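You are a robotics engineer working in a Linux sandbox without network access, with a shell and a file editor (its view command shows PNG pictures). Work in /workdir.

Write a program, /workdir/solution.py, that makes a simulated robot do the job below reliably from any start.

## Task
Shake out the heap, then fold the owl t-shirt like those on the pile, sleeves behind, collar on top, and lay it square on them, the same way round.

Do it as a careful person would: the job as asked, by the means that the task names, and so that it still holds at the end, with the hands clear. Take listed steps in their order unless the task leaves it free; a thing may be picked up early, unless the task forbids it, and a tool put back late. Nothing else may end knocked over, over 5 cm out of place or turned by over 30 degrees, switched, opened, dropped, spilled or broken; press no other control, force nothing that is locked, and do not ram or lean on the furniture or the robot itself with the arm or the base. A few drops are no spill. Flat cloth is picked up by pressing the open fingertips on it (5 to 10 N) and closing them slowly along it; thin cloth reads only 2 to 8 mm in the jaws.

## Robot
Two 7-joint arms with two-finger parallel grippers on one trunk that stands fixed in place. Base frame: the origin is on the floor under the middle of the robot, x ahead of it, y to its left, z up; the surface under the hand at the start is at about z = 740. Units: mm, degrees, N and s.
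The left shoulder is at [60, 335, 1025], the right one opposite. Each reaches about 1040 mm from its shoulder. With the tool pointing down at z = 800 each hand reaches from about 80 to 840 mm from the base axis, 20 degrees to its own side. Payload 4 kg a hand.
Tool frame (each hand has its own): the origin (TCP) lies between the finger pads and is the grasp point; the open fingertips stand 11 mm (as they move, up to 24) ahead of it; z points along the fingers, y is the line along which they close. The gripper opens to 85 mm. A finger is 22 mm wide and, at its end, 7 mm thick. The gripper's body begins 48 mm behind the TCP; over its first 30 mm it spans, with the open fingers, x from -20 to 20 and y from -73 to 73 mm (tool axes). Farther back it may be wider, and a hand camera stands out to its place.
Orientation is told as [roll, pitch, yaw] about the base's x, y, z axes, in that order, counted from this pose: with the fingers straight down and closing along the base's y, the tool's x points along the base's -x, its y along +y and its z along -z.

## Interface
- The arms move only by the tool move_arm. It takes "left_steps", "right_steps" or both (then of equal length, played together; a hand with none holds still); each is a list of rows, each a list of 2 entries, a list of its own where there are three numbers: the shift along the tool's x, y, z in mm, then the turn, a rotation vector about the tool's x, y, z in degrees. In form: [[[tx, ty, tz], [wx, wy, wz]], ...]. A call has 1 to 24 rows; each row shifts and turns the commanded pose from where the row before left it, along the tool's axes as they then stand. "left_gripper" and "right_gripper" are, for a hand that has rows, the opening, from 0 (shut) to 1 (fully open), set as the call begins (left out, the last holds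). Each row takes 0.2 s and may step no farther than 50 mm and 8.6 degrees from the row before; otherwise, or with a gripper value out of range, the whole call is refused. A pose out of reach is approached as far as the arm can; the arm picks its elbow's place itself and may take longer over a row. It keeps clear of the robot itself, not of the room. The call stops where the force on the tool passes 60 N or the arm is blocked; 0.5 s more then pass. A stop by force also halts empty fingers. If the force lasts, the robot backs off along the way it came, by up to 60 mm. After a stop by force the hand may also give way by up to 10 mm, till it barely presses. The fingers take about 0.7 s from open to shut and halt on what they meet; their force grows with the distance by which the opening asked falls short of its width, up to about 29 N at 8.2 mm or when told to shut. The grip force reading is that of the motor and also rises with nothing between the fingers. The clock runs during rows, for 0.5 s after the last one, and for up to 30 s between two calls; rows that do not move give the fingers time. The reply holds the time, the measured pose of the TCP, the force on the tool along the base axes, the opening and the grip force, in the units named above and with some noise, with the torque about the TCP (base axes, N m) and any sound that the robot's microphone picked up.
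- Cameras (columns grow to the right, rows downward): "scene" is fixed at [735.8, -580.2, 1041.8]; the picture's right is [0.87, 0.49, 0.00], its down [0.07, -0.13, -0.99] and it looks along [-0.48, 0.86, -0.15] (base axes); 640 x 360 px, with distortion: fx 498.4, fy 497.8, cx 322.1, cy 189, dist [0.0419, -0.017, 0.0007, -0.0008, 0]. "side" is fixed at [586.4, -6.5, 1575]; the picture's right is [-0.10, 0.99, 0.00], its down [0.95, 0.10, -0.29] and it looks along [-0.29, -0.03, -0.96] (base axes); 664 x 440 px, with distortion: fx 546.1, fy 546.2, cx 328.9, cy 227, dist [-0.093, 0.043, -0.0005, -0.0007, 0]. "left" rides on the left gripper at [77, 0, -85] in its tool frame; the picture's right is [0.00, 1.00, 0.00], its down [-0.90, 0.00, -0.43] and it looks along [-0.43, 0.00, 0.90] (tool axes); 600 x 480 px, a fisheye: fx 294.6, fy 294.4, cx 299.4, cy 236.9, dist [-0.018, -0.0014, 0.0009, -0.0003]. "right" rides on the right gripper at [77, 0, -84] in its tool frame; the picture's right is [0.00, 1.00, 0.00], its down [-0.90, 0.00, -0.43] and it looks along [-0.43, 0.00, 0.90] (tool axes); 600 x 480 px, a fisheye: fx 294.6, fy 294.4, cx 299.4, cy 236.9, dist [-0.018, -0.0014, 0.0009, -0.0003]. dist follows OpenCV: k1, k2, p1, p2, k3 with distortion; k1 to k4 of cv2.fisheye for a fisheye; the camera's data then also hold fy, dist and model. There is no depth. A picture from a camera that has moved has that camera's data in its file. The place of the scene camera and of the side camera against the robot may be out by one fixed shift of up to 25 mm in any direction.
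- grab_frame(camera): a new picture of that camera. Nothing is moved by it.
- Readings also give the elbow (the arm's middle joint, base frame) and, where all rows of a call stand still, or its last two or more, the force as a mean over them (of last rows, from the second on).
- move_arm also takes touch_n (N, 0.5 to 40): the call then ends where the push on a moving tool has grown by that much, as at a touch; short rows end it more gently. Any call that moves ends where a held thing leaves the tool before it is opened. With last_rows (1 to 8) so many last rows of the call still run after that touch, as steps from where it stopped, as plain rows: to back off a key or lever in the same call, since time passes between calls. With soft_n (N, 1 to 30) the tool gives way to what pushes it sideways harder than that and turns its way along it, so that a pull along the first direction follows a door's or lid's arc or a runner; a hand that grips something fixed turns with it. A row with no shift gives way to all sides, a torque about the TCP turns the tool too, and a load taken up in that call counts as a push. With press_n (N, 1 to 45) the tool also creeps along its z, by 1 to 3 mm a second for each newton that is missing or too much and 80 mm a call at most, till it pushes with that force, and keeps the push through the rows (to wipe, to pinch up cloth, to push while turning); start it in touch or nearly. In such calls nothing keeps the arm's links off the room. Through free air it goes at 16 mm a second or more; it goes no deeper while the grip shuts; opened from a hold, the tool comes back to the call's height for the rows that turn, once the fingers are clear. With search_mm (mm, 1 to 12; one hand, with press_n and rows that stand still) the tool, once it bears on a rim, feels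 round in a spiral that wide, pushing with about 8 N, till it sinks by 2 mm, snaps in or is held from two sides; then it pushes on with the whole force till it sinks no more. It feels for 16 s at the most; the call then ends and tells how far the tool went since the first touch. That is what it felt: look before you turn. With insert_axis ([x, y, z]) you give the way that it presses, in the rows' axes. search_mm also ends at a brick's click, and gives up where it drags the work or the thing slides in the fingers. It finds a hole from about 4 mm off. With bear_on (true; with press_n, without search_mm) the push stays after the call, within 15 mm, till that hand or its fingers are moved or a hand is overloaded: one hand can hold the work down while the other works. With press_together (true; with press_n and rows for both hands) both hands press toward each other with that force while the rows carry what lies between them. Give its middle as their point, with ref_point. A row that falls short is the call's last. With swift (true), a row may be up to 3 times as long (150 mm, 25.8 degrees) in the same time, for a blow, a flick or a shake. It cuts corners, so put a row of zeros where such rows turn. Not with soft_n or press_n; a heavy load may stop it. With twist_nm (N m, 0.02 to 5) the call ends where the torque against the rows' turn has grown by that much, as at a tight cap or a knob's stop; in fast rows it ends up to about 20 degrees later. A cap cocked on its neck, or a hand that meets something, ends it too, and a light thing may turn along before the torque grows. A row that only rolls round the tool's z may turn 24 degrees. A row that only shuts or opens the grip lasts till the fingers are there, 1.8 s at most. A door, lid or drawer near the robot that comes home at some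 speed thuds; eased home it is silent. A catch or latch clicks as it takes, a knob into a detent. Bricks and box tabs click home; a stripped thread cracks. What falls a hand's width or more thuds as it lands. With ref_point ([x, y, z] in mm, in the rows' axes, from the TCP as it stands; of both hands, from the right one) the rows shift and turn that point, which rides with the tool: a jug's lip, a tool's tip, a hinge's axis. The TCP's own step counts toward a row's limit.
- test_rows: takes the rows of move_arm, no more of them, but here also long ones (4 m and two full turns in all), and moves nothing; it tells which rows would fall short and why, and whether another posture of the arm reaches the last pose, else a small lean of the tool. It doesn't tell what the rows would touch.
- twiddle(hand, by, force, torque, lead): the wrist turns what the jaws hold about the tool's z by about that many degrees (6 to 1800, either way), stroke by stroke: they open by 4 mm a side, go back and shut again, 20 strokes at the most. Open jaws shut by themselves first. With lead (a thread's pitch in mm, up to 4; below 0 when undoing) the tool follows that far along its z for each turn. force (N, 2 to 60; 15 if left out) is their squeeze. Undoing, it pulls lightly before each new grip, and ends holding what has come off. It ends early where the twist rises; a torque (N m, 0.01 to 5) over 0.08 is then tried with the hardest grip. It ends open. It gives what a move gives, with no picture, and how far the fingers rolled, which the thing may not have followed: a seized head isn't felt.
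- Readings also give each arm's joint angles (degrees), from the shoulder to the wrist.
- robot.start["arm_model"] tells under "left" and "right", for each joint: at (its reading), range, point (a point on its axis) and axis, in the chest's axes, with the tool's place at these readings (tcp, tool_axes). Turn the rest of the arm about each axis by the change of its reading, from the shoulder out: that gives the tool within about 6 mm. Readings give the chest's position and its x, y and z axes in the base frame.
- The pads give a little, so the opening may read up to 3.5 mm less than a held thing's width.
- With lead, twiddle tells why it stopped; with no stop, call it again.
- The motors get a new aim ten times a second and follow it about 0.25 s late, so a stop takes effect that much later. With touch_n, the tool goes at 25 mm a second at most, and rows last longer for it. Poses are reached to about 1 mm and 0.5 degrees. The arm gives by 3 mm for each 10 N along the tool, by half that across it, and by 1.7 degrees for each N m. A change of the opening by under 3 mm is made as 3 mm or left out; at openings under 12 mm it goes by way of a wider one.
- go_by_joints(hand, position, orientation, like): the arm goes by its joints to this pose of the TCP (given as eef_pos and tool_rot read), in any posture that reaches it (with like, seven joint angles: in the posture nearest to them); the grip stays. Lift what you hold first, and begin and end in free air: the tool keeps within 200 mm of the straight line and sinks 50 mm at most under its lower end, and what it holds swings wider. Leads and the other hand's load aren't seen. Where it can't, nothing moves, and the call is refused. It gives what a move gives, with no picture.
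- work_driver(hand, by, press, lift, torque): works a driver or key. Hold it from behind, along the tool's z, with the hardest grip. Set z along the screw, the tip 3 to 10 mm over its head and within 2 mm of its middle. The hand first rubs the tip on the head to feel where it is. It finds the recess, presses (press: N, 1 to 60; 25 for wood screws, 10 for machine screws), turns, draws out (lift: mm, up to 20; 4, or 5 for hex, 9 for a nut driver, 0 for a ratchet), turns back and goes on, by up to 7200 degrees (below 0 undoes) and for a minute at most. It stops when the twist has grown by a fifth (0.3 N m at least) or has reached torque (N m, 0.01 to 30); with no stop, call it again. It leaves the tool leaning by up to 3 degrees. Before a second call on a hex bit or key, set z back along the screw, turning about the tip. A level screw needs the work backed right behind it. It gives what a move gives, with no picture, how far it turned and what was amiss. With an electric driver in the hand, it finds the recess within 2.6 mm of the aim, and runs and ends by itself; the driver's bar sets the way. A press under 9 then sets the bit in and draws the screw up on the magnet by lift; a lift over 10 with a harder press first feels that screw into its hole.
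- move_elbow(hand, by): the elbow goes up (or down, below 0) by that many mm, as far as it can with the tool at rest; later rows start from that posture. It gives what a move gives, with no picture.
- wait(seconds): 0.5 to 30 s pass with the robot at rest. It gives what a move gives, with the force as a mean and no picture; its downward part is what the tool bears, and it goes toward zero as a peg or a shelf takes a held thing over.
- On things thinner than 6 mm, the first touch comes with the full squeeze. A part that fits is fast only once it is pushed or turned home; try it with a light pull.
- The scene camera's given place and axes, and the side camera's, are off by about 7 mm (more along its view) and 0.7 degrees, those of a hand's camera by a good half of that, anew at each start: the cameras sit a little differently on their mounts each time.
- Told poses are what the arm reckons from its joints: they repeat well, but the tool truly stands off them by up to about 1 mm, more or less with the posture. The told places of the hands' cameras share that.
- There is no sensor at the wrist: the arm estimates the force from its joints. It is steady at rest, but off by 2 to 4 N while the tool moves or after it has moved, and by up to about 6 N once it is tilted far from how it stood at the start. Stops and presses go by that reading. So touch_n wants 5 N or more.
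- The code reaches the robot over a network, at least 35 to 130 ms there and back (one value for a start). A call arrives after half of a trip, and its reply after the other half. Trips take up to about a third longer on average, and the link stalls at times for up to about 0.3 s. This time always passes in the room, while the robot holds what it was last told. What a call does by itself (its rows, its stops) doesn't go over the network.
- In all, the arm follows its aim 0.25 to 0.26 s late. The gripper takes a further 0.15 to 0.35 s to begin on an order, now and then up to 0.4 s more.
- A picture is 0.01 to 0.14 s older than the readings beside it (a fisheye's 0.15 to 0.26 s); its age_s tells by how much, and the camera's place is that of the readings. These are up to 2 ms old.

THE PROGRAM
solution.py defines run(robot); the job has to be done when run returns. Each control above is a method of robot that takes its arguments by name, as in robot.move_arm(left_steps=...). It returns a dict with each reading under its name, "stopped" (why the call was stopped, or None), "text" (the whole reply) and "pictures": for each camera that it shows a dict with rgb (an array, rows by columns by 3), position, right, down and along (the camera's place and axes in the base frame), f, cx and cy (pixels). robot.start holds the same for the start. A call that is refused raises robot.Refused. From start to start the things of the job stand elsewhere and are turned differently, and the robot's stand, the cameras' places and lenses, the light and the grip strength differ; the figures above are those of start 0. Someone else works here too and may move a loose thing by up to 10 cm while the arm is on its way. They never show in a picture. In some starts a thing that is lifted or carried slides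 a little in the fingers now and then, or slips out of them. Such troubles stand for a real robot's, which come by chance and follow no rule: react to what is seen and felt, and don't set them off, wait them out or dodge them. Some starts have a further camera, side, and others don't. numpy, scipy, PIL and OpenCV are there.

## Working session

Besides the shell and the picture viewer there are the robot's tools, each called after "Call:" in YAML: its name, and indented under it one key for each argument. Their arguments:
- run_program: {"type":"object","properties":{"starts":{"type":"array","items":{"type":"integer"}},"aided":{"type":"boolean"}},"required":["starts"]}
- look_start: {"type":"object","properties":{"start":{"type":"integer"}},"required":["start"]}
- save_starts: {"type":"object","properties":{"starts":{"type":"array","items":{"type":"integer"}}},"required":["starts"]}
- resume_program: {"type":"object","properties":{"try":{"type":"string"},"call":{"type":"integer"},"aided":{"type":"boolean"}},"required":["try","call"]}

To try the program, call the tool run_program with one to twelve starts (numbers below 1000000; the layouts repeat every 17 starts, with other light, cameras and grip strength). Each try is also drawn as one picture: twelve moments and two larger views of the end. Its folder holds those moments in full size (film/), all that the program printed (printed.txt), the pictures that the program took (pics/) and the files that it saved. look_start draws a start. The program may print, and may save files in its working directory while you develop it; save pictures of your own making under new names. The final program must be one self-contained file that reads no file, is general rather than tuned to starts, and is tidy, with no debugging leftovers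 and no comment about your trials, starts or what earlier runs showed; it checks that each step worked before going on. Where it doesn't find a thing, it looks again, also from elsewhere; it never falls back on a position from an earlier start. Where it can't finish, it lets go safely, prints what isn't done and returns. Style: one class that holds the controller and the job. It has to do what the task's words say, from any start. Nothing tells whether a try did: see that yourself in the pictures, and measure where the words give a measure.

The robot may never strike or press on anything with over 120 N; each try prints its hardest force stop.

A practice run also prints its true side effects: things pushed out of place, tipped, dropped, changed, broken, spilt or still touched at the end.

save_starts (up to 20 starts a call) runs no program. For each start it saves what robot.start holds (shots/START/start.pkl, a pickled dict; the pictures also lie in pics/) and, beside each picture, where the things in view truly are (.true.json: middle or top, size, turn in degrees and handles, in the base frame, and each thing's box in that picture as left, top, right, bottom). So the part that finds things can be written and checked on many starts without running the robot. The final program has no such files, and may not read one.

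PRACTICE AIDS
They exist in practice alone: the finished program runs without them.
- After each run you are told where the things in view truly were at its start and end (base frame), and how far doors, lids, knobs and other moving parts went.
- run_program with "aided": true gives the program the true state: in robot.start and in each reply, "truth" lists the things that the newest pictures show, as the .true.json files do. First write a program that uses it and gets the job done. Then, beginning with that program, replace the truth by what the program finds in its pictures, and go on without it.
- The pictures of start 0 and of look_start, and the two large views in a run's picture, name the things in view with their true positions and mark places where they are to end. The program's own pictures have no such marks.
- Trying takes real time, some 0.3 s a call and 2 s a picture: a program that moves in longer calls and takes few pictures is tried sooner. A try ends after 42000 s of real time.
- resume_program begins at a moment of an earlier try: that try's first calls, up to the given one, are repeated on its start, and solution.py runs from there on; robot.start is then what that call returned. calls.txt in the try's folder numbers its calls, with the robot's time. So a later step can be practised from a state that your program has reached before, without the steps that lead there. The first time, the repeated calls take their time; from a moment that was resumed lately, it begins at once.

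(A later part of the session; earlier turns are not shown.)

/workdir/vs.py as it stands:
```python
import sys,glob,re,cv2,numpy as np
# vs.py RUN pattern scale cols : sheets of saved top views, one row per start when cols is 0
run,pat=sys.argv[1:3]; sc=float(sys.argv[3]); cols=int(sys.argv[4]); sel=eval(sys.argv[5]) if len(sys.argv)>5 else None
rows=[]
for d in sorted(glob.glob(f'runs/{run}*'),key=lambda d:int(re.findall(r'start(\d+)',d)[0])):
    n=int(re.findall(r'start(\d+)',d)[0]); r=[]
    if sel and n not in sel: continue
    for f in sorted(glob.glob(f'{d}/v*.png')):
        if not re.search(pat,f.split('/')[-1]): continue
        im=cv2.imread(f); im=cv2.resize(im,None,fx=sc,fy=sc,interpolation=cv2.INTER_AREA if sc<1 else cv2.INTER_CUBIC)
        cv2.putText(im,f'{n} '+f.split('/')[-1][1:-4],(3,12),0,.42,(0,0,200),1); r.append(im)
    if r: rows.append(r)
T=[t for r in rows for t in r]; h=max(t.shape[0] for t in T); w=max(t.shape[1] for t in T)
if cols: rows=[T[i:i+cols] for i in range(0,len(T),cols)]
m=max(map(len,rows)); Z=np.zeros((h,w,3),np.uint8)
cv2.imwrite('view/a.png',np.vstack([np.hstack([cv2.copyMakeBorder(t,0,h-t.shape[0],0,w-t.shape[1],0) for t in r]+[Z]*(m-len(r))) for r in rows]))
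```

```bash
cd /workdir && python vs.py 007 '.' 0.75 0 "[0,1,2,4,6,7]" && cp view/a.png view/b.png && python vs.py 007 '.' 0.75 0 "[9,10,11,12,14,16]"; for i in 0 1 2 4 6 7 9 10 11 12 14 16; do echo == $i; grep -E 'SETB|strip|box|packet|second|!' runs/007_start$i/printed.txt | cut -c1-260; done
```

```text
== 0
     ! stopped in row 16 (left hand): the force on the tool changed by as much as was asked; the commanded pose now lies on the row's line, as far along as the tool got [22.2, 1.8, -31.5, 82.9, -15.5, 73.0, -97.1] [11.0, 40.5, -24.9, 31.0, 17.1, 75.6, 65.6]
     ! stopped in row 3 (left hand): the force on the tool changed by as much as was asked; the commanded pose now lies on the row's line, as far along as the tool got [-4.1, 3.0, -29.8, 73.3, 0.6, 104.0, 20.5] [22.7, 8.2, -16.5, 67.1, 1.8, 104.2, 5.5]
strip [(108, -116), (106, -100), (107, -89), (107, -75)] -7.014344581488115 428.899909799274
box [571.21166377  46.15922723] -173.5929091798658 429.67789154840284 195.49050866253867
packet [474.22784099  35.25851148] -175.14050417563593 215.69688479804208 214.8337107854759
== 1
     ! stopped in row 15 (right hand): the force on the tool changed by as much as was asked; the commanded pose now lies on the row's line, as far along as the tool got [4.2, 49.3, -24.0, 28.4, -10.8, 56.5, 107.1] [82.9, 28.3, 69.7, 55.6, -31.3, 109.1, -116.9
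     ! stopped in row 3 (left hand): the force on the tool changed by as much as was asked; the commanded pose now lies on the row's line, as far along as the tool got [16.0, 13.5, 0.3, 65.5, -27.0, 92.4, 28.7] [53.6, 19.5, 70.8, 62.5, -22.8, 110.3, -76.1]
second [  23.9208354  -110.14164131] [ 16.         -66.78921879]
second [ 30.79468986 140.06573451] [16.         83.41282761]
strip [(111, -99), (109, -101), (105, -104), (104, -104)] -14.459890564489001 423.62077527500094
box [682.36351151 -94.27565121] 177.7204820025613 436.71016994190654 207.45569650568132
packet [577.36806944 -91.57178441] 170.25507256383716 220.08101484623464 221.06404494220865
== 2
     ! stopped in row 16 (left hand): the force on the tool changed by as much as was asked; the commanded pose now lies on the row's line, as far along as the tool got [34.1, -2.4, -26.9, 81.4, -0.7, 100.3, -118.4] [26.4, 37.0, -1.5, 31.8, 1.9, 83.2, 54.0]
     ! stopped in row 3 (right hand): the force on the tool changed by as much as was asked; the commanded pose now lies on the row's line, as far along as the tool got [-15.0, -4.3, -13.0, 79.8, -1.2, 104.8, 51.9] [56.3, 13.0, -1.5, 61.0, -0.9, 103.0, -24.3]
second [ 322.80571009 -195.71954546] [333.55678541 -19.51344835]
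second [304.37458652 216.18393132] [333.55678541   8.75652067]
strip [(140, -106), (117, -105), (94, -103), (106, -102)] -14.196053759874124 428.12788193625886
box [520.06268753 136.33132677] 167.10352337243393 429.3441728828527 208.82661844203167
packet [628.75747379 102.35556619] 345.3967126724697 204.5818410506596 247.86758732847136
== 4
     ! stopped in row 15 (right hand): the force on the tool changed by as much as was asked; the commanded pose now lies on the row's line, as far along as the tool got [-13.7, 50.3, -38.3, 28.3, -10.2, 69.4, 123.6] [67.5, 31.2, 26.0, 44.6, -31.3, 84.1, -128.
     ! stopped in row 3 (right hand): the force on the tool changed by as much as was asked; the commanded pose now lies on the row's line, as far along as the tool got [-16.2, 20.4, 14.7, 50.1, -5.4, 106.9, -9.7] [62.8, 33.2, 24.5, 33.8, -20.1, 90.9, -109.1]
second [ 302.47582031 -196.27889601] [293.69034229 -31.64862065]
second [285.7913828  211.83241748] [293.69034229   2.94260118]
strip [(127, -124), (94, -124), (90, -118), (90, -110)] -15.621676454801714 381.9843367732405
box [682.93305679 331.25098299] 166.63866749589144 390.14545810692033 212.46673277950654
packet [584.60397764 346.60650917] 177.18809185861906 204.47083745455865 241.7802785443407
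== 6
     ! stopped in row 15 (right hand): the force on the tool changed by as much as was asked; the commanded pose now lies on the row's line, as far along as the tool got [-6.9, -22.8, 6.6, 95.9, 2.3, 104.2, -41.4] [32.3, 48.8, -9.5, 33.2, -28.8, 46.1, 78.8]
     ! stopped in row 3 (left hand): the force on the tool changed by as much as was asked; the commanded pose now lies on the row's line, as far along as the tool got [-17.8, 14.8, 42.2, 61.3, -9.2, 105.6, -69.9] [76.9, 35.3, 35.1, 37.8, -40.0, 81.9, -17.1]
second [  19.08692908 -129.7348424 ] [ 16.         -69.96642364]
second [ 40.5696802  124.59839786] [16.         89.39034501]
strip [(106, -118), (100, -116), (100, -110), (91, -109)] -13.633498764726424 420.03970812329936
box [539.15364338 444.18232738] 174.40608386911578 431.0863273863074 211.22720437181226
packet [438.44330169 446.59270059] 175.9281537629036 213.5562097623086 227.7519591039199
     ! right hand out of reach, approached as far as the arm can: row 5 (row 5: joint 7 at its end (1 is at the shoulder); short by 10.0 mm and 0.0 degrees) [-15.5, 27.0, 20.5, 101.2, -10.6, 53.6, -46.2] [33.0, 82.0, -100.0, 56.3, -88.5, -75.3, 175.6]
SETBACK an arm was stopped on its way
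== 7
     ! stopped in row 16 (right hand): the force on the tool changed by as much as was asked; the commanded pose now lies on the row's line, as far along as the tool got [65.5, 23.6, 9.3, 48.9, -3.0, 102.9, -124.8] [-9.0, 50.9, -59.8, 30.3, 21.1, 68.6, 74.5]
     ! stopped in row 3 (left hand): the force on the tool changed by as much as was asked; the commanded pose now lies on the row's line, as far along as the tool got [41.2, 9.6, 23.1, 65.5, -4.1, 106.0, -93.4] [0.3, 13.9, -38.3, 62.6, 6.3, 104.2, 7.9]
strip [(96, -123), (87, -112), (97, -104), (99, -99)] -6.377511479684857 425.2161883260324
box [625.38646129  19.00166986] 179.96899911705742 429.260448515824 197.98867253240905
packet [519.34263378   8.05976422] 177.5602528050517 217.92184773155944 238.24645820961558
== 9
     ! stopped in row 16 (left hand): the force on the tool changed by as much as was asked; the commanded pose now lies on the row's line, as far along as the tool got [3.1, -12.0, -34.1, 92.9, -28.8, 79.7, -105.0] [23.5, 38.3, -12.0, 32.9, 13.4, 76.2, 58.5]
     ! stopped in row 3 (left hand): the force on the tool changed by as much as was asked; the commanded pose now lies on the row's line, as far along as the tool got [-14.4, -6.1, -24.2, 80.7, -3.0, 105.0, 35.2] [39.5, 8.7, -9.4, 66.5, -0.7, 101.9, -1.9]
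second [  15.10485921 -141.94363004] [ 16.         -71.79039207]
second [ 43.14955537 127.88171112] [16.         85.81749631]
strip [(102, -115), (102, -120), (98, -119), (96, -117)] -13.460140232687246 416.5571937589483
box [534.67351317 125.05146508] -176.05179661289785 427.3721533177077 217.25914123987886
packet [658.29029249 128.97996903] 2.733313513667051 216.80598956053802 225.75686611222082
== 10
     ! stopped in row 16 (right hand): the force on the tool changed by as much as was asked; the commanded pose now lies on the row's line, as far along as the tool got [40.4, 0.7, -28.6, 78.9, 0.4, 100.5, -123.6] [15.9, 36.8, -20.9, 32.3, 9.8, 87.9, 54.5]
     ! stopped in row 3 (left hand): the force on the tool changed by as much as was asked; the commanded pose now lies on the row's line, as far along as the tool got [-11.6, -7.0, -14.6, 81.6, -2.6, 105.1, 50.0] [44.4, 8.8, -16.3, 66.6, 1.5, 102.0, -22.2]
strip [(111, -81), (106, -100), (100, -105), (96, -113)] -5.432058046912047 416.53108135792746
box [504.23931958  88.54885406] 166.29332835708226 419.9280966534301 204.76760648882993
packet [608.24660171  63.90974126] 344.60302332873147 205.0121191922347 230.44731667772106
== 11
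     ! stopped in row 13 (left hand): the force on the tool changed by as much as was asked; the commanded pose now lies on the row's line, as far along as the tool got [76.1, 0.9, 10.9, 83.8, -12.0, 70.0, -128.4] [5.1, 37.0, -45.4, 35.4, 31.3, 95.8, 59.1]
     ! stopped in row 3 (right hand): the force on the tool changed by as much as was asked; the commanded pose now lies on the row's line, as far along as the tool got [36.2, -5.0, -4.3, 80.4, -0.8, 104.5, 8.0] [5.6, -5.2, -30.5, 79.9, -2.7, 104.2, 8.3]
     ! stopped in row 3 (right hand): the force on the tool changed by as much as was asked; the commanded pose now lies on the row's line, as far along as the tool got [36.8, -5.2, -3.4, 80.6, -0.6, 104.3, -11.2] [9.8, -5.0, -26.7, 79.5, -2.4, 104.8, 3.1]
second [ 307.54066491 -202.18204951] [323.85605104 -18.99753211]
second [309.51407476 185.67596615] [323.85605104  33.86849877]
strip [(118, -103), (105, -105), (92, -103), (100, -111)] -10.539982798022994 423.72667694668667
box [4.84440273e+02 3.08664634e-01] -178.90076020656113 423.17379142505575 202.6421932189836
packet [385.73993106  -0.50481349] -177.0101507767494 215.65035690640246 209.64069879702805
== 12
     ! stopped in row 13 (left hand): the force on the tool changed by as much as was asked; the commanded pose now lies on the row's line, as far along as the tool got [31.7, 0.7, -13.0, 84.1, -19.9, 75.3, -111.2] [20.4, 38.1, -9.2, 32.3, 8.8, 77.6, 67.6]
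     ! stopped in row 4 (right hand): the force on the tool changed by as much as was asked; the commanded pose now lies on the row's line, as far along as the tool got [-10.5, 1.4, -31.5, 74.3, 0.5, 104.4, 118.3] [47.3, 8.6, 11.7, 66.6, -4.3, 102.5, -84.2]
     ! stopped in row 4 (right hand): the force on the tool changed by as much as was asked; the commanded pose now lies on the row's line, as far along as the tool got [15.6, -1.3, 3.4, 77.1, 0.6, 104.4, -59.1] [37.9, 45.0, -19.6, 30.3, 14.6, 54.4, 90.2]
     ! stopped in row 3 (right hand): the force on the tool changed by as much as was asked; the commanded pose now lies on the row's line, as far along as the tool got [15.2, 0.8, -5.6, 75.0, 0.1, 104.2, -22.6] [38.9, 9.0, -0.2, 65.7, -2.3, 103.0, 18.6]
strip [(124, -102), (102, -95), (98, -89), (98, -76)] -7.355140418383843 426.4162509079514
box [573.55379365  54.1735338 ] -174.64298235092707 428.0557881437031 187.59692417336515
packet [689.73359983  60.02686315] 9.975055859872358 203.59819727862347 208.60481606320343
== 14
     ! stopped in row 16 (left hand): the force on the tool changed by as much as was asked; the commanded pose now lies on the row's line, as far along as the tool got [25.5, -16.3, -22.7, 91.0, -6.1, 103.8, -103.2] [32.2, 37.7, -1.4, 31.1, -1.6, 82.7, 47.1]
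     ! stopped in row 3 (right hand): the force on the tool changed by as much as was asked; the commanded pose now lies on the row's line, as far along as the tool got [-2.0, -8.7, 13.4, 83.5, 1.6, 105.6, -107.3] [69.2, 2.0, 12.5, 79.1, -15.7, 74.9, -25.4]
strip [(105, -99), (100, -91), (95, -92), (89, -94)] -3.4291513226967076 427.85440045517373
box [484.33501223 223.1112289 ] 172.30661021691932 427.9233465972497 186.5640566437423
SETBACK there is no cloth in the left hand
== 16
     ! stopped in row 15 (right hand): the force on the tool changed by as much as was asked; the commanded pose now lies on the row's line, as far along as the tool got [-12.4, -10.7, -51.3, 89.7, -30.2, 78.9, -104.5] [20.7, 37.0, -13.0, 33.5, 11.6, 80.9, 62.
     ! stopped in row 4 (right hand): the force on the tool changed by as much as was asked; the commanded pose now lies on the row's line, as far along as the tool got [-39.4, -9.2, -46.3, 80.5, -7.2, 105.6, 36.0] [42.1, 5.5, -5.0, 70.1, 0.4, 103.5, -1.3]
strip [(96, -83), (105, -102), (106, -101), (108, -99)] -5.939121767795338 425.7225474478996
box [525.25961781  93.68232389] -176.95537093832365 430.3686809446989 205.396859294232
packet [430.52068413  85.6242918 ] -175.4320158021948 236.39801272687663 206.05456710700048
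```

View /workdir/view/b.png

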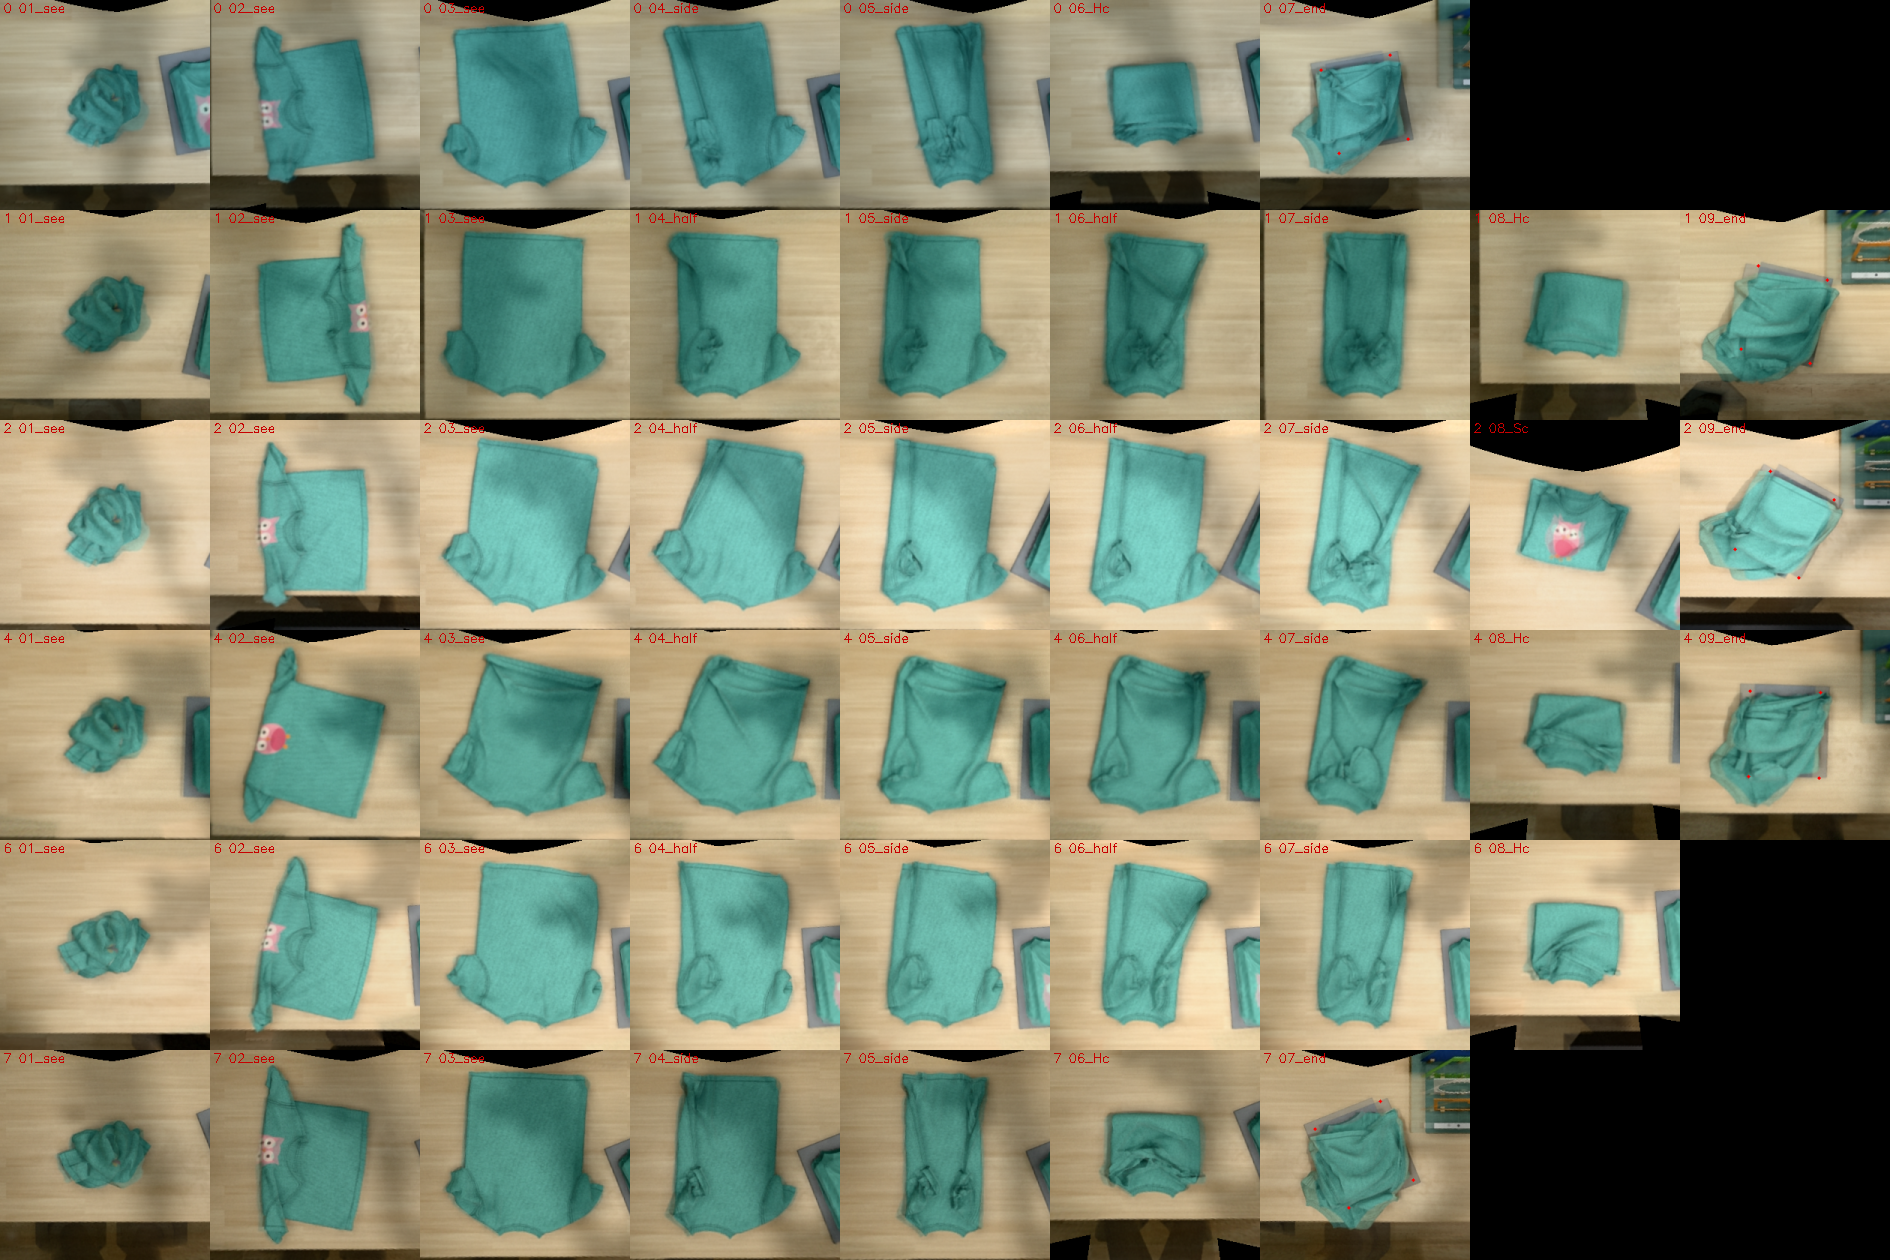

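View /workdir/view/a.png

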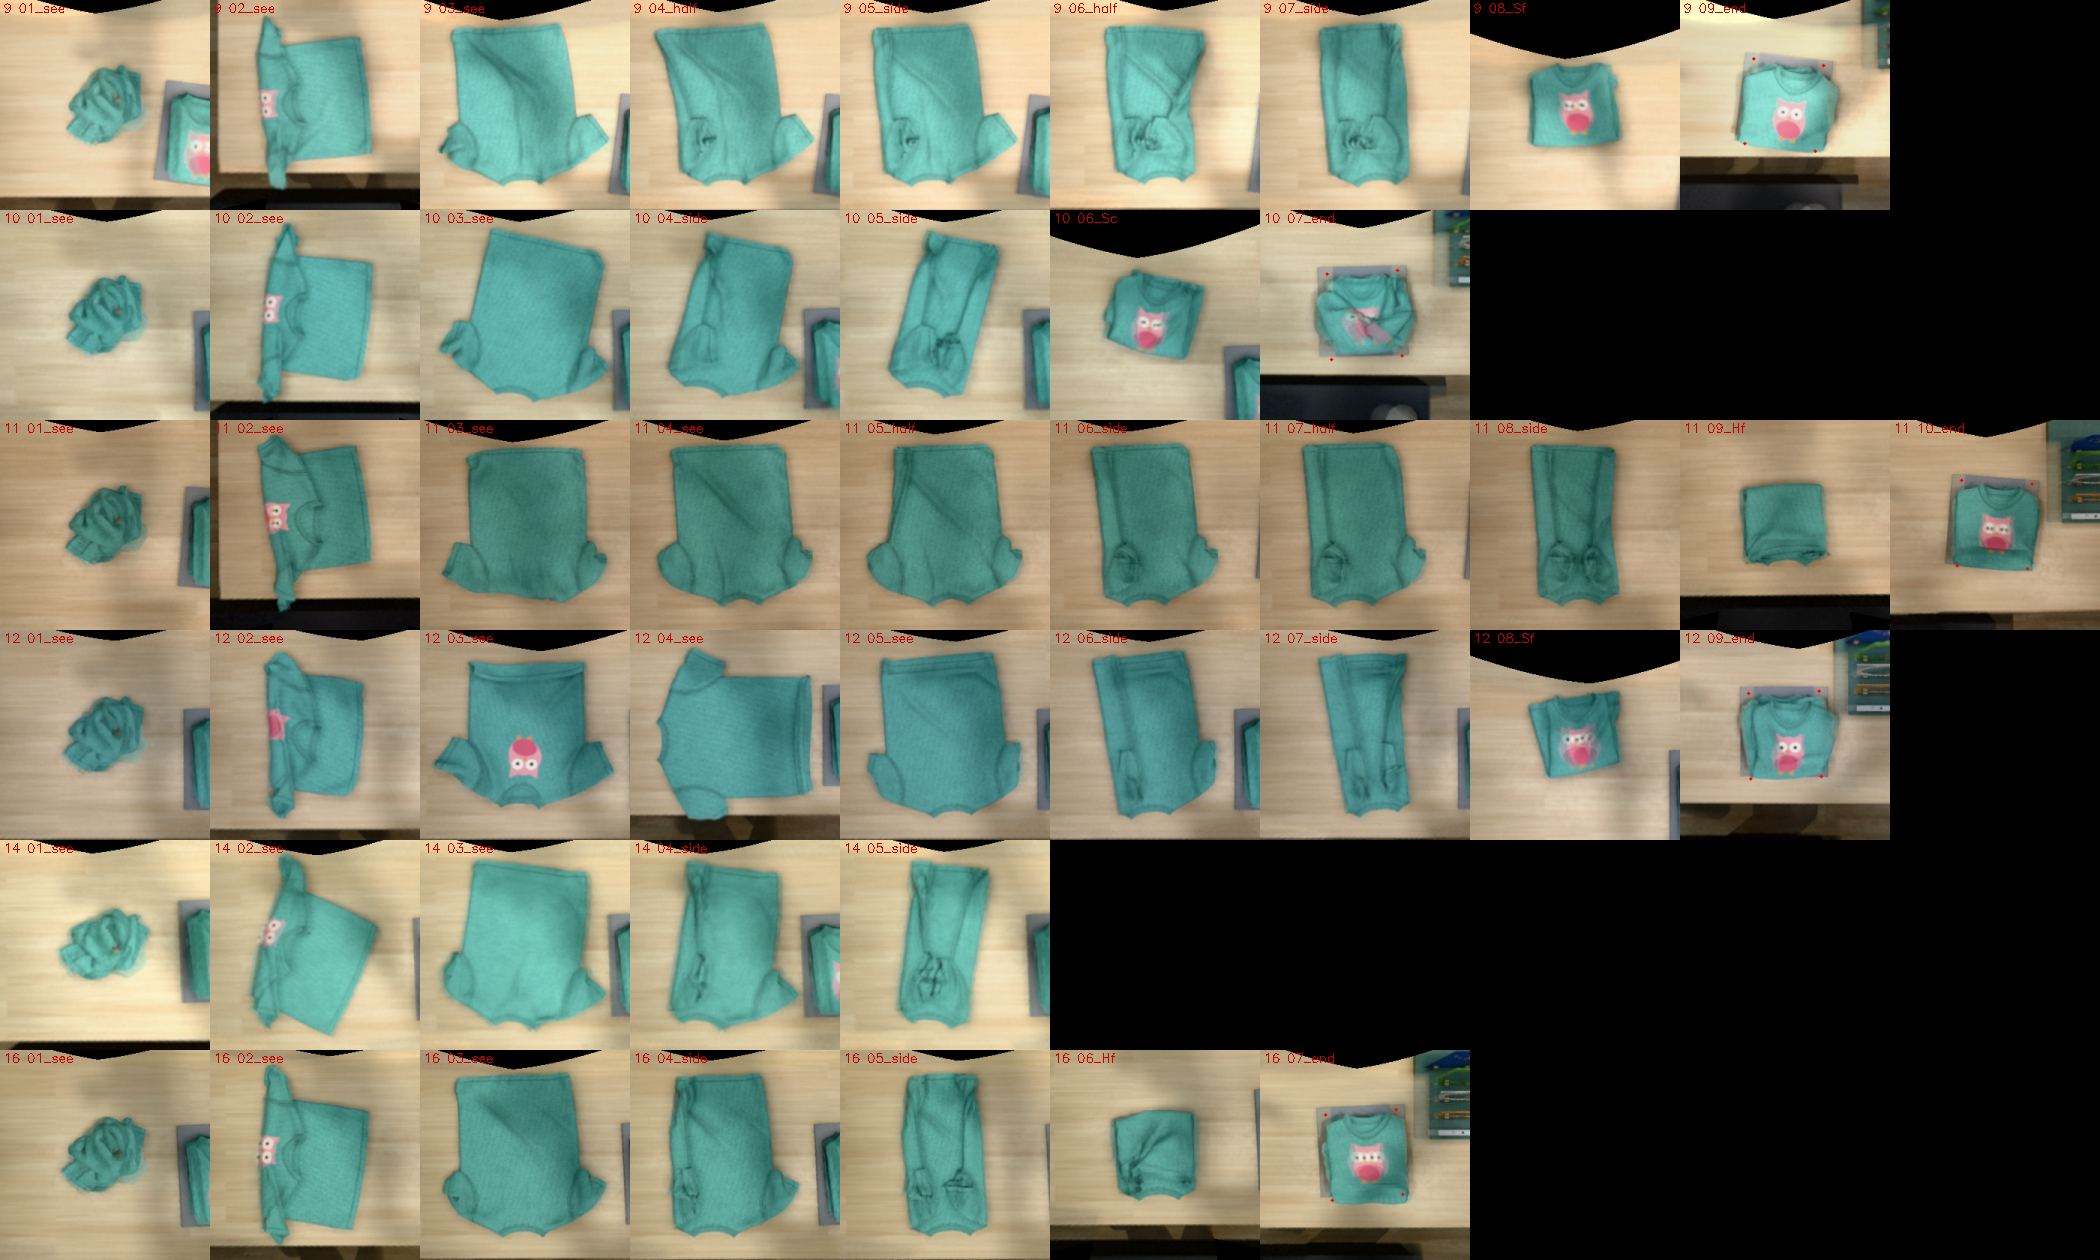

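```bash
cd /workdir && ls runs/007_start11 runs/007_start11/film; ls runs/007_start11/pics | tail -20; for i in 11 16 9; do tail -n 16 runs/007_start$i/printed.txt | cut -c1-330; grep '^pile' runs/007_start$i/printed.txt; done; cat sheet.py; cat shots/11/pics/000_right.true.json | head -c 2500
```

```text
runs/007_start11:
calls.txt
film
film.png
pics
printed.txt
solution.py
v01_see.png
v02_see.png
v03_see.png
v04_see.png
v05_half.png
v06_side.png
v07_half.png
v08_side.png
v09_Hf.png
v10_end.png

runs/007_start11/film:
00_0s.png
01_16s.png
02_37s.png
03_56s.png
04_78s.png
05_95s.png
06_114s.png
07_135s.png
08_161s.png
09_190s.png
10_224s.png
11_253s.png
147_right.json
147_right.png
161_left.json
161_left.png
162_right.json
162_right.png
172_left.json
172_left.png
173_right.json
173_right.png
177_scene.json
177_scene.png
179_left.json
179_left.png
180_right.json
180_right.png
185_left.json
185_left.png
186_right.json
186_right.png
run>pinch>move t=228.5 real=2773 | r [481, -86, 747, 273, 0, 0] F[0.6, -1.2, 2.8] w50.5 g0.4 | l [472, 97, 755, 115, 17, -35] F[-0.1, 1.9, 1.8] w49.9 g0.3
run>pinch>move t=229.3 real=2785 | r [481, -86, 746, 273, 0, 0] F[1.0, -1.6, 2.9] w50.5 g0.5 | l [471, 97, 752, 116, 17, -36] F[1.6, 1.7, 3.1] w49.9 g0.1
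run>pinch>move t=230.1 real=2797 | r [481, -86, 746, 273, 0, 0] F[0.5, -1.3, 4.4] w50.8 g0.9 | l [472, 97, 751, 115, 17, -36] F[0.5, 1.8, 4.9] w50.5 g0.4
run>pinch>move t=230.8 real=2807 | r [481, -86, 745, 273, 0, 0] F[0.4, -1.3, 4.9] w50.8 g1.0 | l [472, 97, 750, 115, 17, -36] F[0.4, 2.1, 6.7] w50.5 g0.4
run>pinch>stay t=232.4 real=2829 | r [480, -84, 748, 273, 0, 0] F[-0.8, -1.0, 9.2] w8.1 g20.6 | l [471, 96, 752, 115, 17, -36] F[-2.2, -0.4, 7.9] w6.4 g20.7
run>move t=240.1 real=2909 | r [596, -532, 959, 267, 0, 0] F[-1.3, -0.3, 0.4] w7.5 g21.0 | l [610, -351, 959, 109, 13, -37] F[1.5, 0.0, -0.4] w6.1 g20.7
run>move t=243.1 real=2946 | r [358, -520, 798, 267, 0, 0] F[5.3, -0.9, 6.4] w8.1 g20.7 | l [372, -338, 798, 109, 13, -37] F[3.4, 0.1, 2.3] w6.4 g20.8
run>let_go>stay t=246.1 real=2984 | r [359, -520, 800, 267, 1, 0] F[-0.1, -0.7, 0.3] w50.5 g0.1 | l [372, -339, 796, 110, 13, -37] F[0.7, 0.5, -0.1] w49.9 g0.1
run>let_go>move t=247.8 real=2992 | r [356, -519, 855, 267, 0, 0] F[1.2, -1.8, -0.7] w50.5 g0.0 | l [372, -340, 855, 110, 13, -37] F[0.7, -1.0, -1.2] w49.9 g0.0
run>look>travel>move t=251.6 real=2994 | l [395, -263, 1140, 180, 3, -22] F[0.4, 0.9, -1.8] w84.7 g0.1 | r [367, -542, 1166, 179, 6, 14] F[0.0, -2.7, 0.2] w85.3 g0.1
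run>look>stay t=252.4 real=2995 | l [396, -262, 1140, 180, 3, -22] F[0.9, 1.7, -2.1] w84.7 g0.1 | r [367, -541, 1166, 180, 6, 14] F[-0.5, -1.5, -0.1] w85.3 g0.3
   truth [[529, -337, 790], [513, -548, 781], [444, -464, 806], [453, -416, 801]] neck [550.0, -453.0, 789.0] open 0.32 top 822.0 corners [[339, -532], [529, -550], [545, -339], [363, -322]]



                                                                                                                                                                                                                                                                                                                                          
pile Pile(frame=Frame(origin=array([ 455.74156392, -434.38775733]), heading=np.float64(-2.878358902399384)), top=np.float64(777.7906321868452), length=np.float64(219.41784493732), width=np.float64(180.88278999290998)) bench Frame(origin=array([460.,   0.], dtype=float32), heading=np.float64(0.0)) heap [ 505.26712  -119.414566]
run>pinch>move t=167.7 real=2357 | r [536, -6, 744, 94, 0, 0] F[-0.5, 0.2, 3.7] w50.0 g0.7 | l [516, 187, 747, 95, 2, -27] F[0.7, 1.1, 2.2] w50.4 g0.1
run>pinch>move t=168.6 real=2386 | r [536, -6, 744, 94, 0, 0] F[-0.7, 0.2, 4.6] w50.0 g0.9 | l [516, 187, 746, 95, 2, -27] F[1.8, 0.8, 2.1] w50.4 g0.2
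run>pinch>move t=169.4 real=2413 | r [536, -6, 744, 94, 0, 0] F[-1.1, 0.0, 6.2] w50.0 g0.9 | l [516, 187, 744, 95, 2, -27] F[1.8, 0.8, 2.3] w50.4 g0.1
run>pinch>move t=170.5 real=2443 | r [536, -6, 744, 94, 0, 0] F[-1.2, 0.0, 6.3] w50.0 g0.9 | l [516, 187, 743, 95, 2, -27] F[2.1, 0.3, 3.1] w50.4 g0.7
run>pinch>stay t=172.9 real=2527 | r [536, -5, 747, 94, 0, 0] F[-3.2, 0.0, 9.6] w6.4 g37.7 | l [516, 187, 745, 95, 2, -28] F[-1.7, 0.6, 7.5] w6.4 g21.6
run>move t=179.9 real=2714 | r [603, -383, 984, 94, 0, -1] F[-2.1, 1.0, -0.5] w6.0 g37.7 | l [593, -192, 977, 95, 2, -27] F[-0.2, -0.5, -0.1] w6.0 g20.3
run>move t=183.1 real=2793 | r [376, -402, 804, 94, 0, -1] F[-0.2, 0.5, 2.6] w6.4 g37.7 | l [371, -209, 801, 95, 2, -27] F[1.0, 0.0, 1.8] w6.0 g20.1
run>let_go>stay t=185.1 real=2829 | r [376, -402, 804, 94, 0, -1] F[-1.6, 0.4, 1.0] w50.0 g0.0 | l [371, -209, 802, 95, 2, -27] F[0.5, 0.5, 1.7] w50.4 g0.0
run>let_go>move t=186.1 real=2839 | r [377, -401, 864, 94, 0, -1] F[-0.3, 0.9, -0.9] w50.0 g0.0 | l [371, -210, 862, 95, 2, -27] F[0.2, 0.1, -0.3] w50.4 g0.1
run>look>travel>move t=189.7 real=2846 | l [431, -142, 1150, 180, 0, -19] F[0.9, -0.2, 0.2] w85.2 g0.1 | r [428, -426, 1164, 180, 0, 16] F[-1.3, 1.3, -1.1] w84.8 g0.1
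run>look>stay t=190.6 real=2846 | l [431, -141, 1149, 180, 0, -19] F[0.2, -0.1, 0.6] w85.2 g0.1 | r [428, -426, 1164, 180, 0, 16] F[-1.4, 1.2, -0.8] w84.8 g0.0
   truth [[497, -199, 778], [485, -391, 772], [468, -331, 807], [459, -228, 805]] neck [569.0, -305.0, 789.0] open 0.33 top 825.0 corners [[350, -213], [346, -408], [563, -403], [548, -199]]



                                                                                                                                                                                                                                                                                                                                          
pile Pile(frame=Frame(origin=array([ 469.54283201, -295.00147993]), heading=np.float64(4.686621783670263)), top=np.float64(785.1875077695787), length=np.float64(220.67461767694454), width=np.float64(180.32053843988615)) bench Frame(origin=array([500.,  80.], dtype=float32), heading=np.float64(0.0)) heap [531.4645     8.607195]
run>pinch>move t=217.0 real=2750 | l [559, 233, 745, 93, 1, -18] F[-1.2, 0.8, 2.4] w50.5 g0.0 | r [575, 18, 748, 138, 12, -11] F[-0.5, 0.6, 3.7] w50.5 g0.8
run>pinch>move t=217.8 real=2767 | l [559, 233, 743, 93, 1, -18] F[-1.2, 1.8, 3.1] w50.5 g0.4 | r [575, 18, 747, 137, 12, -11] F[-0.8, 0.3, 5.1] w50.5 g0.7
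run>pinch>move t=218.6 real=2783 | l [560, 233, 742, 93, 1, -18] F[-1.4, 1.7, 4.6] w50.5 g0.2 | r [576, 19, 747, 137, 12, -11] F[-0.9, 0.4, 4.7] w50.8 g0.3
run>pinch>move t=219.4 real=2802 | l [560, 233, 742, 93, 1, -18] F[-1.4, 1.6, 5.9] w50.8 g0.5 | r [576, 19, 746, 137, 12, -11] F[-0.3, 0.4, 5.7] w50.8 g1.2
run>pinch>stay t=221.5 real=2842 | l [562, 233, 744, 93, 2, -18] F[0.0, 0.3, 11.2] w6.5 g30.9 | r [576, 22, 749, 137, 12, -11] F[1.9, 2.0, 7.6] w5.7 g31.1
run>move t=229.9 real=2921 | l [538, -167, 965, 85, -2, -18] F[-0.9, -0.7, 1.3] w5.9 g30.7 | r [514, -377, 967, 129, 10, -13] F[-0.2, 0.0, -1.2] w5.7 g30.5
run>move t=232.7 real=2951 | l [327, -146, 799, 85, -2, -18] F[0.8, 1.1, 0.6] w5.9 g30.9 | r [307, -357, 808, 129, -2, -13] F[0.9, 0.1, -1.0] w5.7 g31.0
run>let_go>stay t=234.5 real=2974 | l [327, -146, 799, 85, -2, -18] F[0.7, 1.5, 0.8] w50.0 g0.0 | r [307, -357, 809, 129, -2, -13] F[-1.6, 0.5, -1.0] w49.7 g0.1
run>let_go>move t=235.6 real=2981 | l [327, -146, 859, 85, -1, -18] F[-1.7, 0.7, 1.5] w50.0 g0.0 | r [307, -356, 869, 129, -2, -13] F[-0.4, -0.7, -1.2] w49.7 g0.0
run>look>travel>move t=239.9 real=2985 | l [370, -108, 1150, 180, 0, -19] F[-2.1, 0.5, 1.3] w84.8 g0.1 | r [367, -414, 1158, 179, 0, 19] F[1.0, -0.9, 0.7] w85.3 g0.0
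run>look>stay t=240.8 real=2986 | l [370, -108, 1150, 180, 0, -19] F[-2.1, 0.5, 1.4] w84.8 g0.1 | r [367, -414, 1158, 179, 0, 19] F[1.0, -0.9, 0.7] w85.3 g0.2
   truth [[482, -208, 797], [456, -392, 742], [443, -323, 792], [424, -206, 793]] neck [491.0, -301.0, 789.0] open 0.34 top 817.0 corners [[284, -366], [450, -407], [493, -165], [313, -135]]



                                                                                                                                                                                                                                                                                                                                          
pile Pile(frame=Frame(origin=array([ 407.30277149, -261.6949207 ]), heading=np.float64(-5.71087342169776)), top=np.float64(782.1484650786404), length=np.float64(218.4548647336831), width=np.float64(178.63632242265587)) bench Frame(origin=array([510., 110.], dtype=float32), heading=np.float64(0.0)) heap [493.7388    -6.506831]
import sys,glob,cv2,numpy as np,re
# sheet.py RUN cam idx(list, python index among that camera's pictures) [scale] [cols]
run,cam=sys.argv[1:3]; idx=eval(sys.argv[3]); sc=float(sys.argv[4]) if len(sys.argv)>4 else .7; cols=int(sys.argv[5]) if len(sys.argv)>5 else 4
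T=[]
for d in sorted(glob.glob(f'runs/{run}*'),key=lambda d:int(re.findall(r'start(\d+)',d)[0])):
    fs=sorted(glob.glob(f'{d}/pics/*_{cam}.png')) if not cam.startswith('@') else sorted(glob.glob(f'{d}/{cam[1:]}'))
    for i in (range(len(fs)) if idx is None else idx):
        try: f=fs[i]
        except IndexError: continue
        im=cv2.imread(f); im=cv2.resize(im,None,fx=sc,fy=sc,interpolation=cv2.INTER_AREA)
        cv2.putText(im,d.split('_')[1][5:]+' '+f.split('/')[-1][:-4],(3,14),0,.5,(0,0,0),3); cv2.putText(im,d.split('_')[1][5:]+' '+f.split('/')[-1][:-4],(3,14),0,.5,(0,255,255),1); T.append(im)
h=max(t.shape[0] for t in T); w=max(t.shape[1] for t in T)
T=[cv2.copyMakeBorder(t,0,h-t.shape[0],0,w-t.shape[1],0) for t in T]
while len(T)%cols: T.append(T[0]*0)
cv2.imwrite('view/a.png',np.vstack([np.hstack(T[i:i+cols]) for i in range(0,len(T),cols)]))
{"time_s": 0.0, "things": [{"name": "owl t-shirt", "centre": [506.0, -124.0, 772.0], "corners": [[403.0, -90.0, 742.0], [586.0, -216.0, 743.0], [611.0, -165.0, 744.0], [447.0, -11.0, 748.0]], "top_z": 851.0, "own_corners": [[584.0, -112.0, 741.0], [513.0, -127.0, 741.0], [447.0, -31.0, 741.0], [568.0, -196.0, 741.0]], "lies_open": 0.21, "neck": [420.0, -110.0, 745.0], "box": [390, 79, 538, 236]}, {"name": "folded t-shirt", "centre": [458.0, -437.0, 777.0], "size": [189.0, 229.0, 21.0], "yaw": -94.0, "tilt": 0, "foot_top_z": [767.0, 788.0], "box": [137, 25, 306, 218]}, {"name": "folded t-shirt", "centre": [468.0, -438.0, 756.0], "size": [189.0, 229.0, 21.0], "yaw": -97.0, "tilt": 0, "foot_top_z": [744.0, 768.0], "box": [270, 45, 315, 216]}, {"name": "pressing mat", "centre": [464.0, -433.0, 743.0], "size": [220.0, 270.0, 6.0], "yaw": -95.0, "tilt": 0, "foot_top_z": [740.0, 746.0], "box": [133, 14, 343, 232]}, {"name": "scalloped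 mount", "centre": [574.0, -715.0, 799.0], "size": [140.0, 2.0, 100.0], "yaw": -90.0, "tilt": 2, "foot_top_z": [749.0, 849.0], "box": [17, 214, 109, 245]}, {"name": "tree layer", "centre": [526.0, -715.0, 799.0], "size": [140.0, 2.0, 100.0], "yaw": -90.0, "tilt": 2, "foot_top_z": [749.0, 849.0], "box": [8, 185, 102, 214]}, {"name": "grass layer", "centre": [625.0, -715.0, 799.0], "size": [140.0, 2.0, 100.0], "yaw": -90.0, "tilt": 2, "foot_top_z": [749.0, 849.0], "box": [27, 241, 117, 283]}, {"name": "battery light bar", "centre": [479.0, -715.0, 757.0], "size": [139.0, 16.0, 16.0], "yaw": -90.0, "tilt": 0, "foot_top_z": [749.0, 765.0], "box": [35, 149, 99, 173]}]}
```

View /workdir/runs/007_start11/film.png

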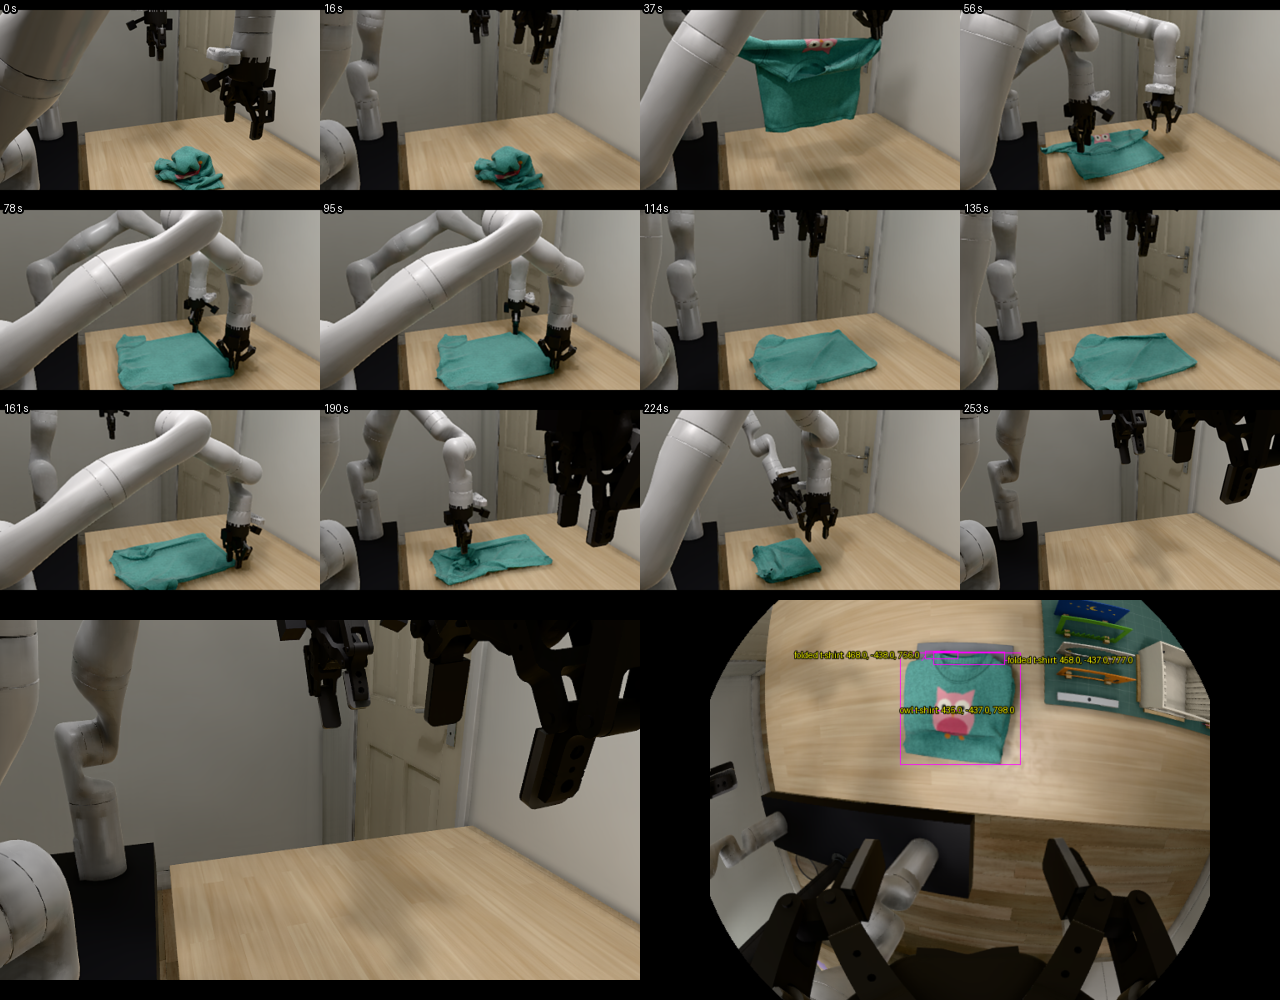

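```bash
cd /workdir && python - <<'E'
import cv2,numpy as np,glob
rows=[]
for i in (11,16,9):
    fs=sorted(glob.glob(f'runs/007_start{i}/pics/*.png'))[-7:]
    sel=[fs[2],fs[-2],fs[-1]]
    r=[]
    for f in sel:
        im=cv2.imread(f)
        if 'scene' in f: im=cv2.resize(im,(853,480))
        r.append(im)
    rows.append(np.hstack(r))
cv2.imwrite('view/a.png',np.vstack(rows))
E
```

```text
(no output)
```

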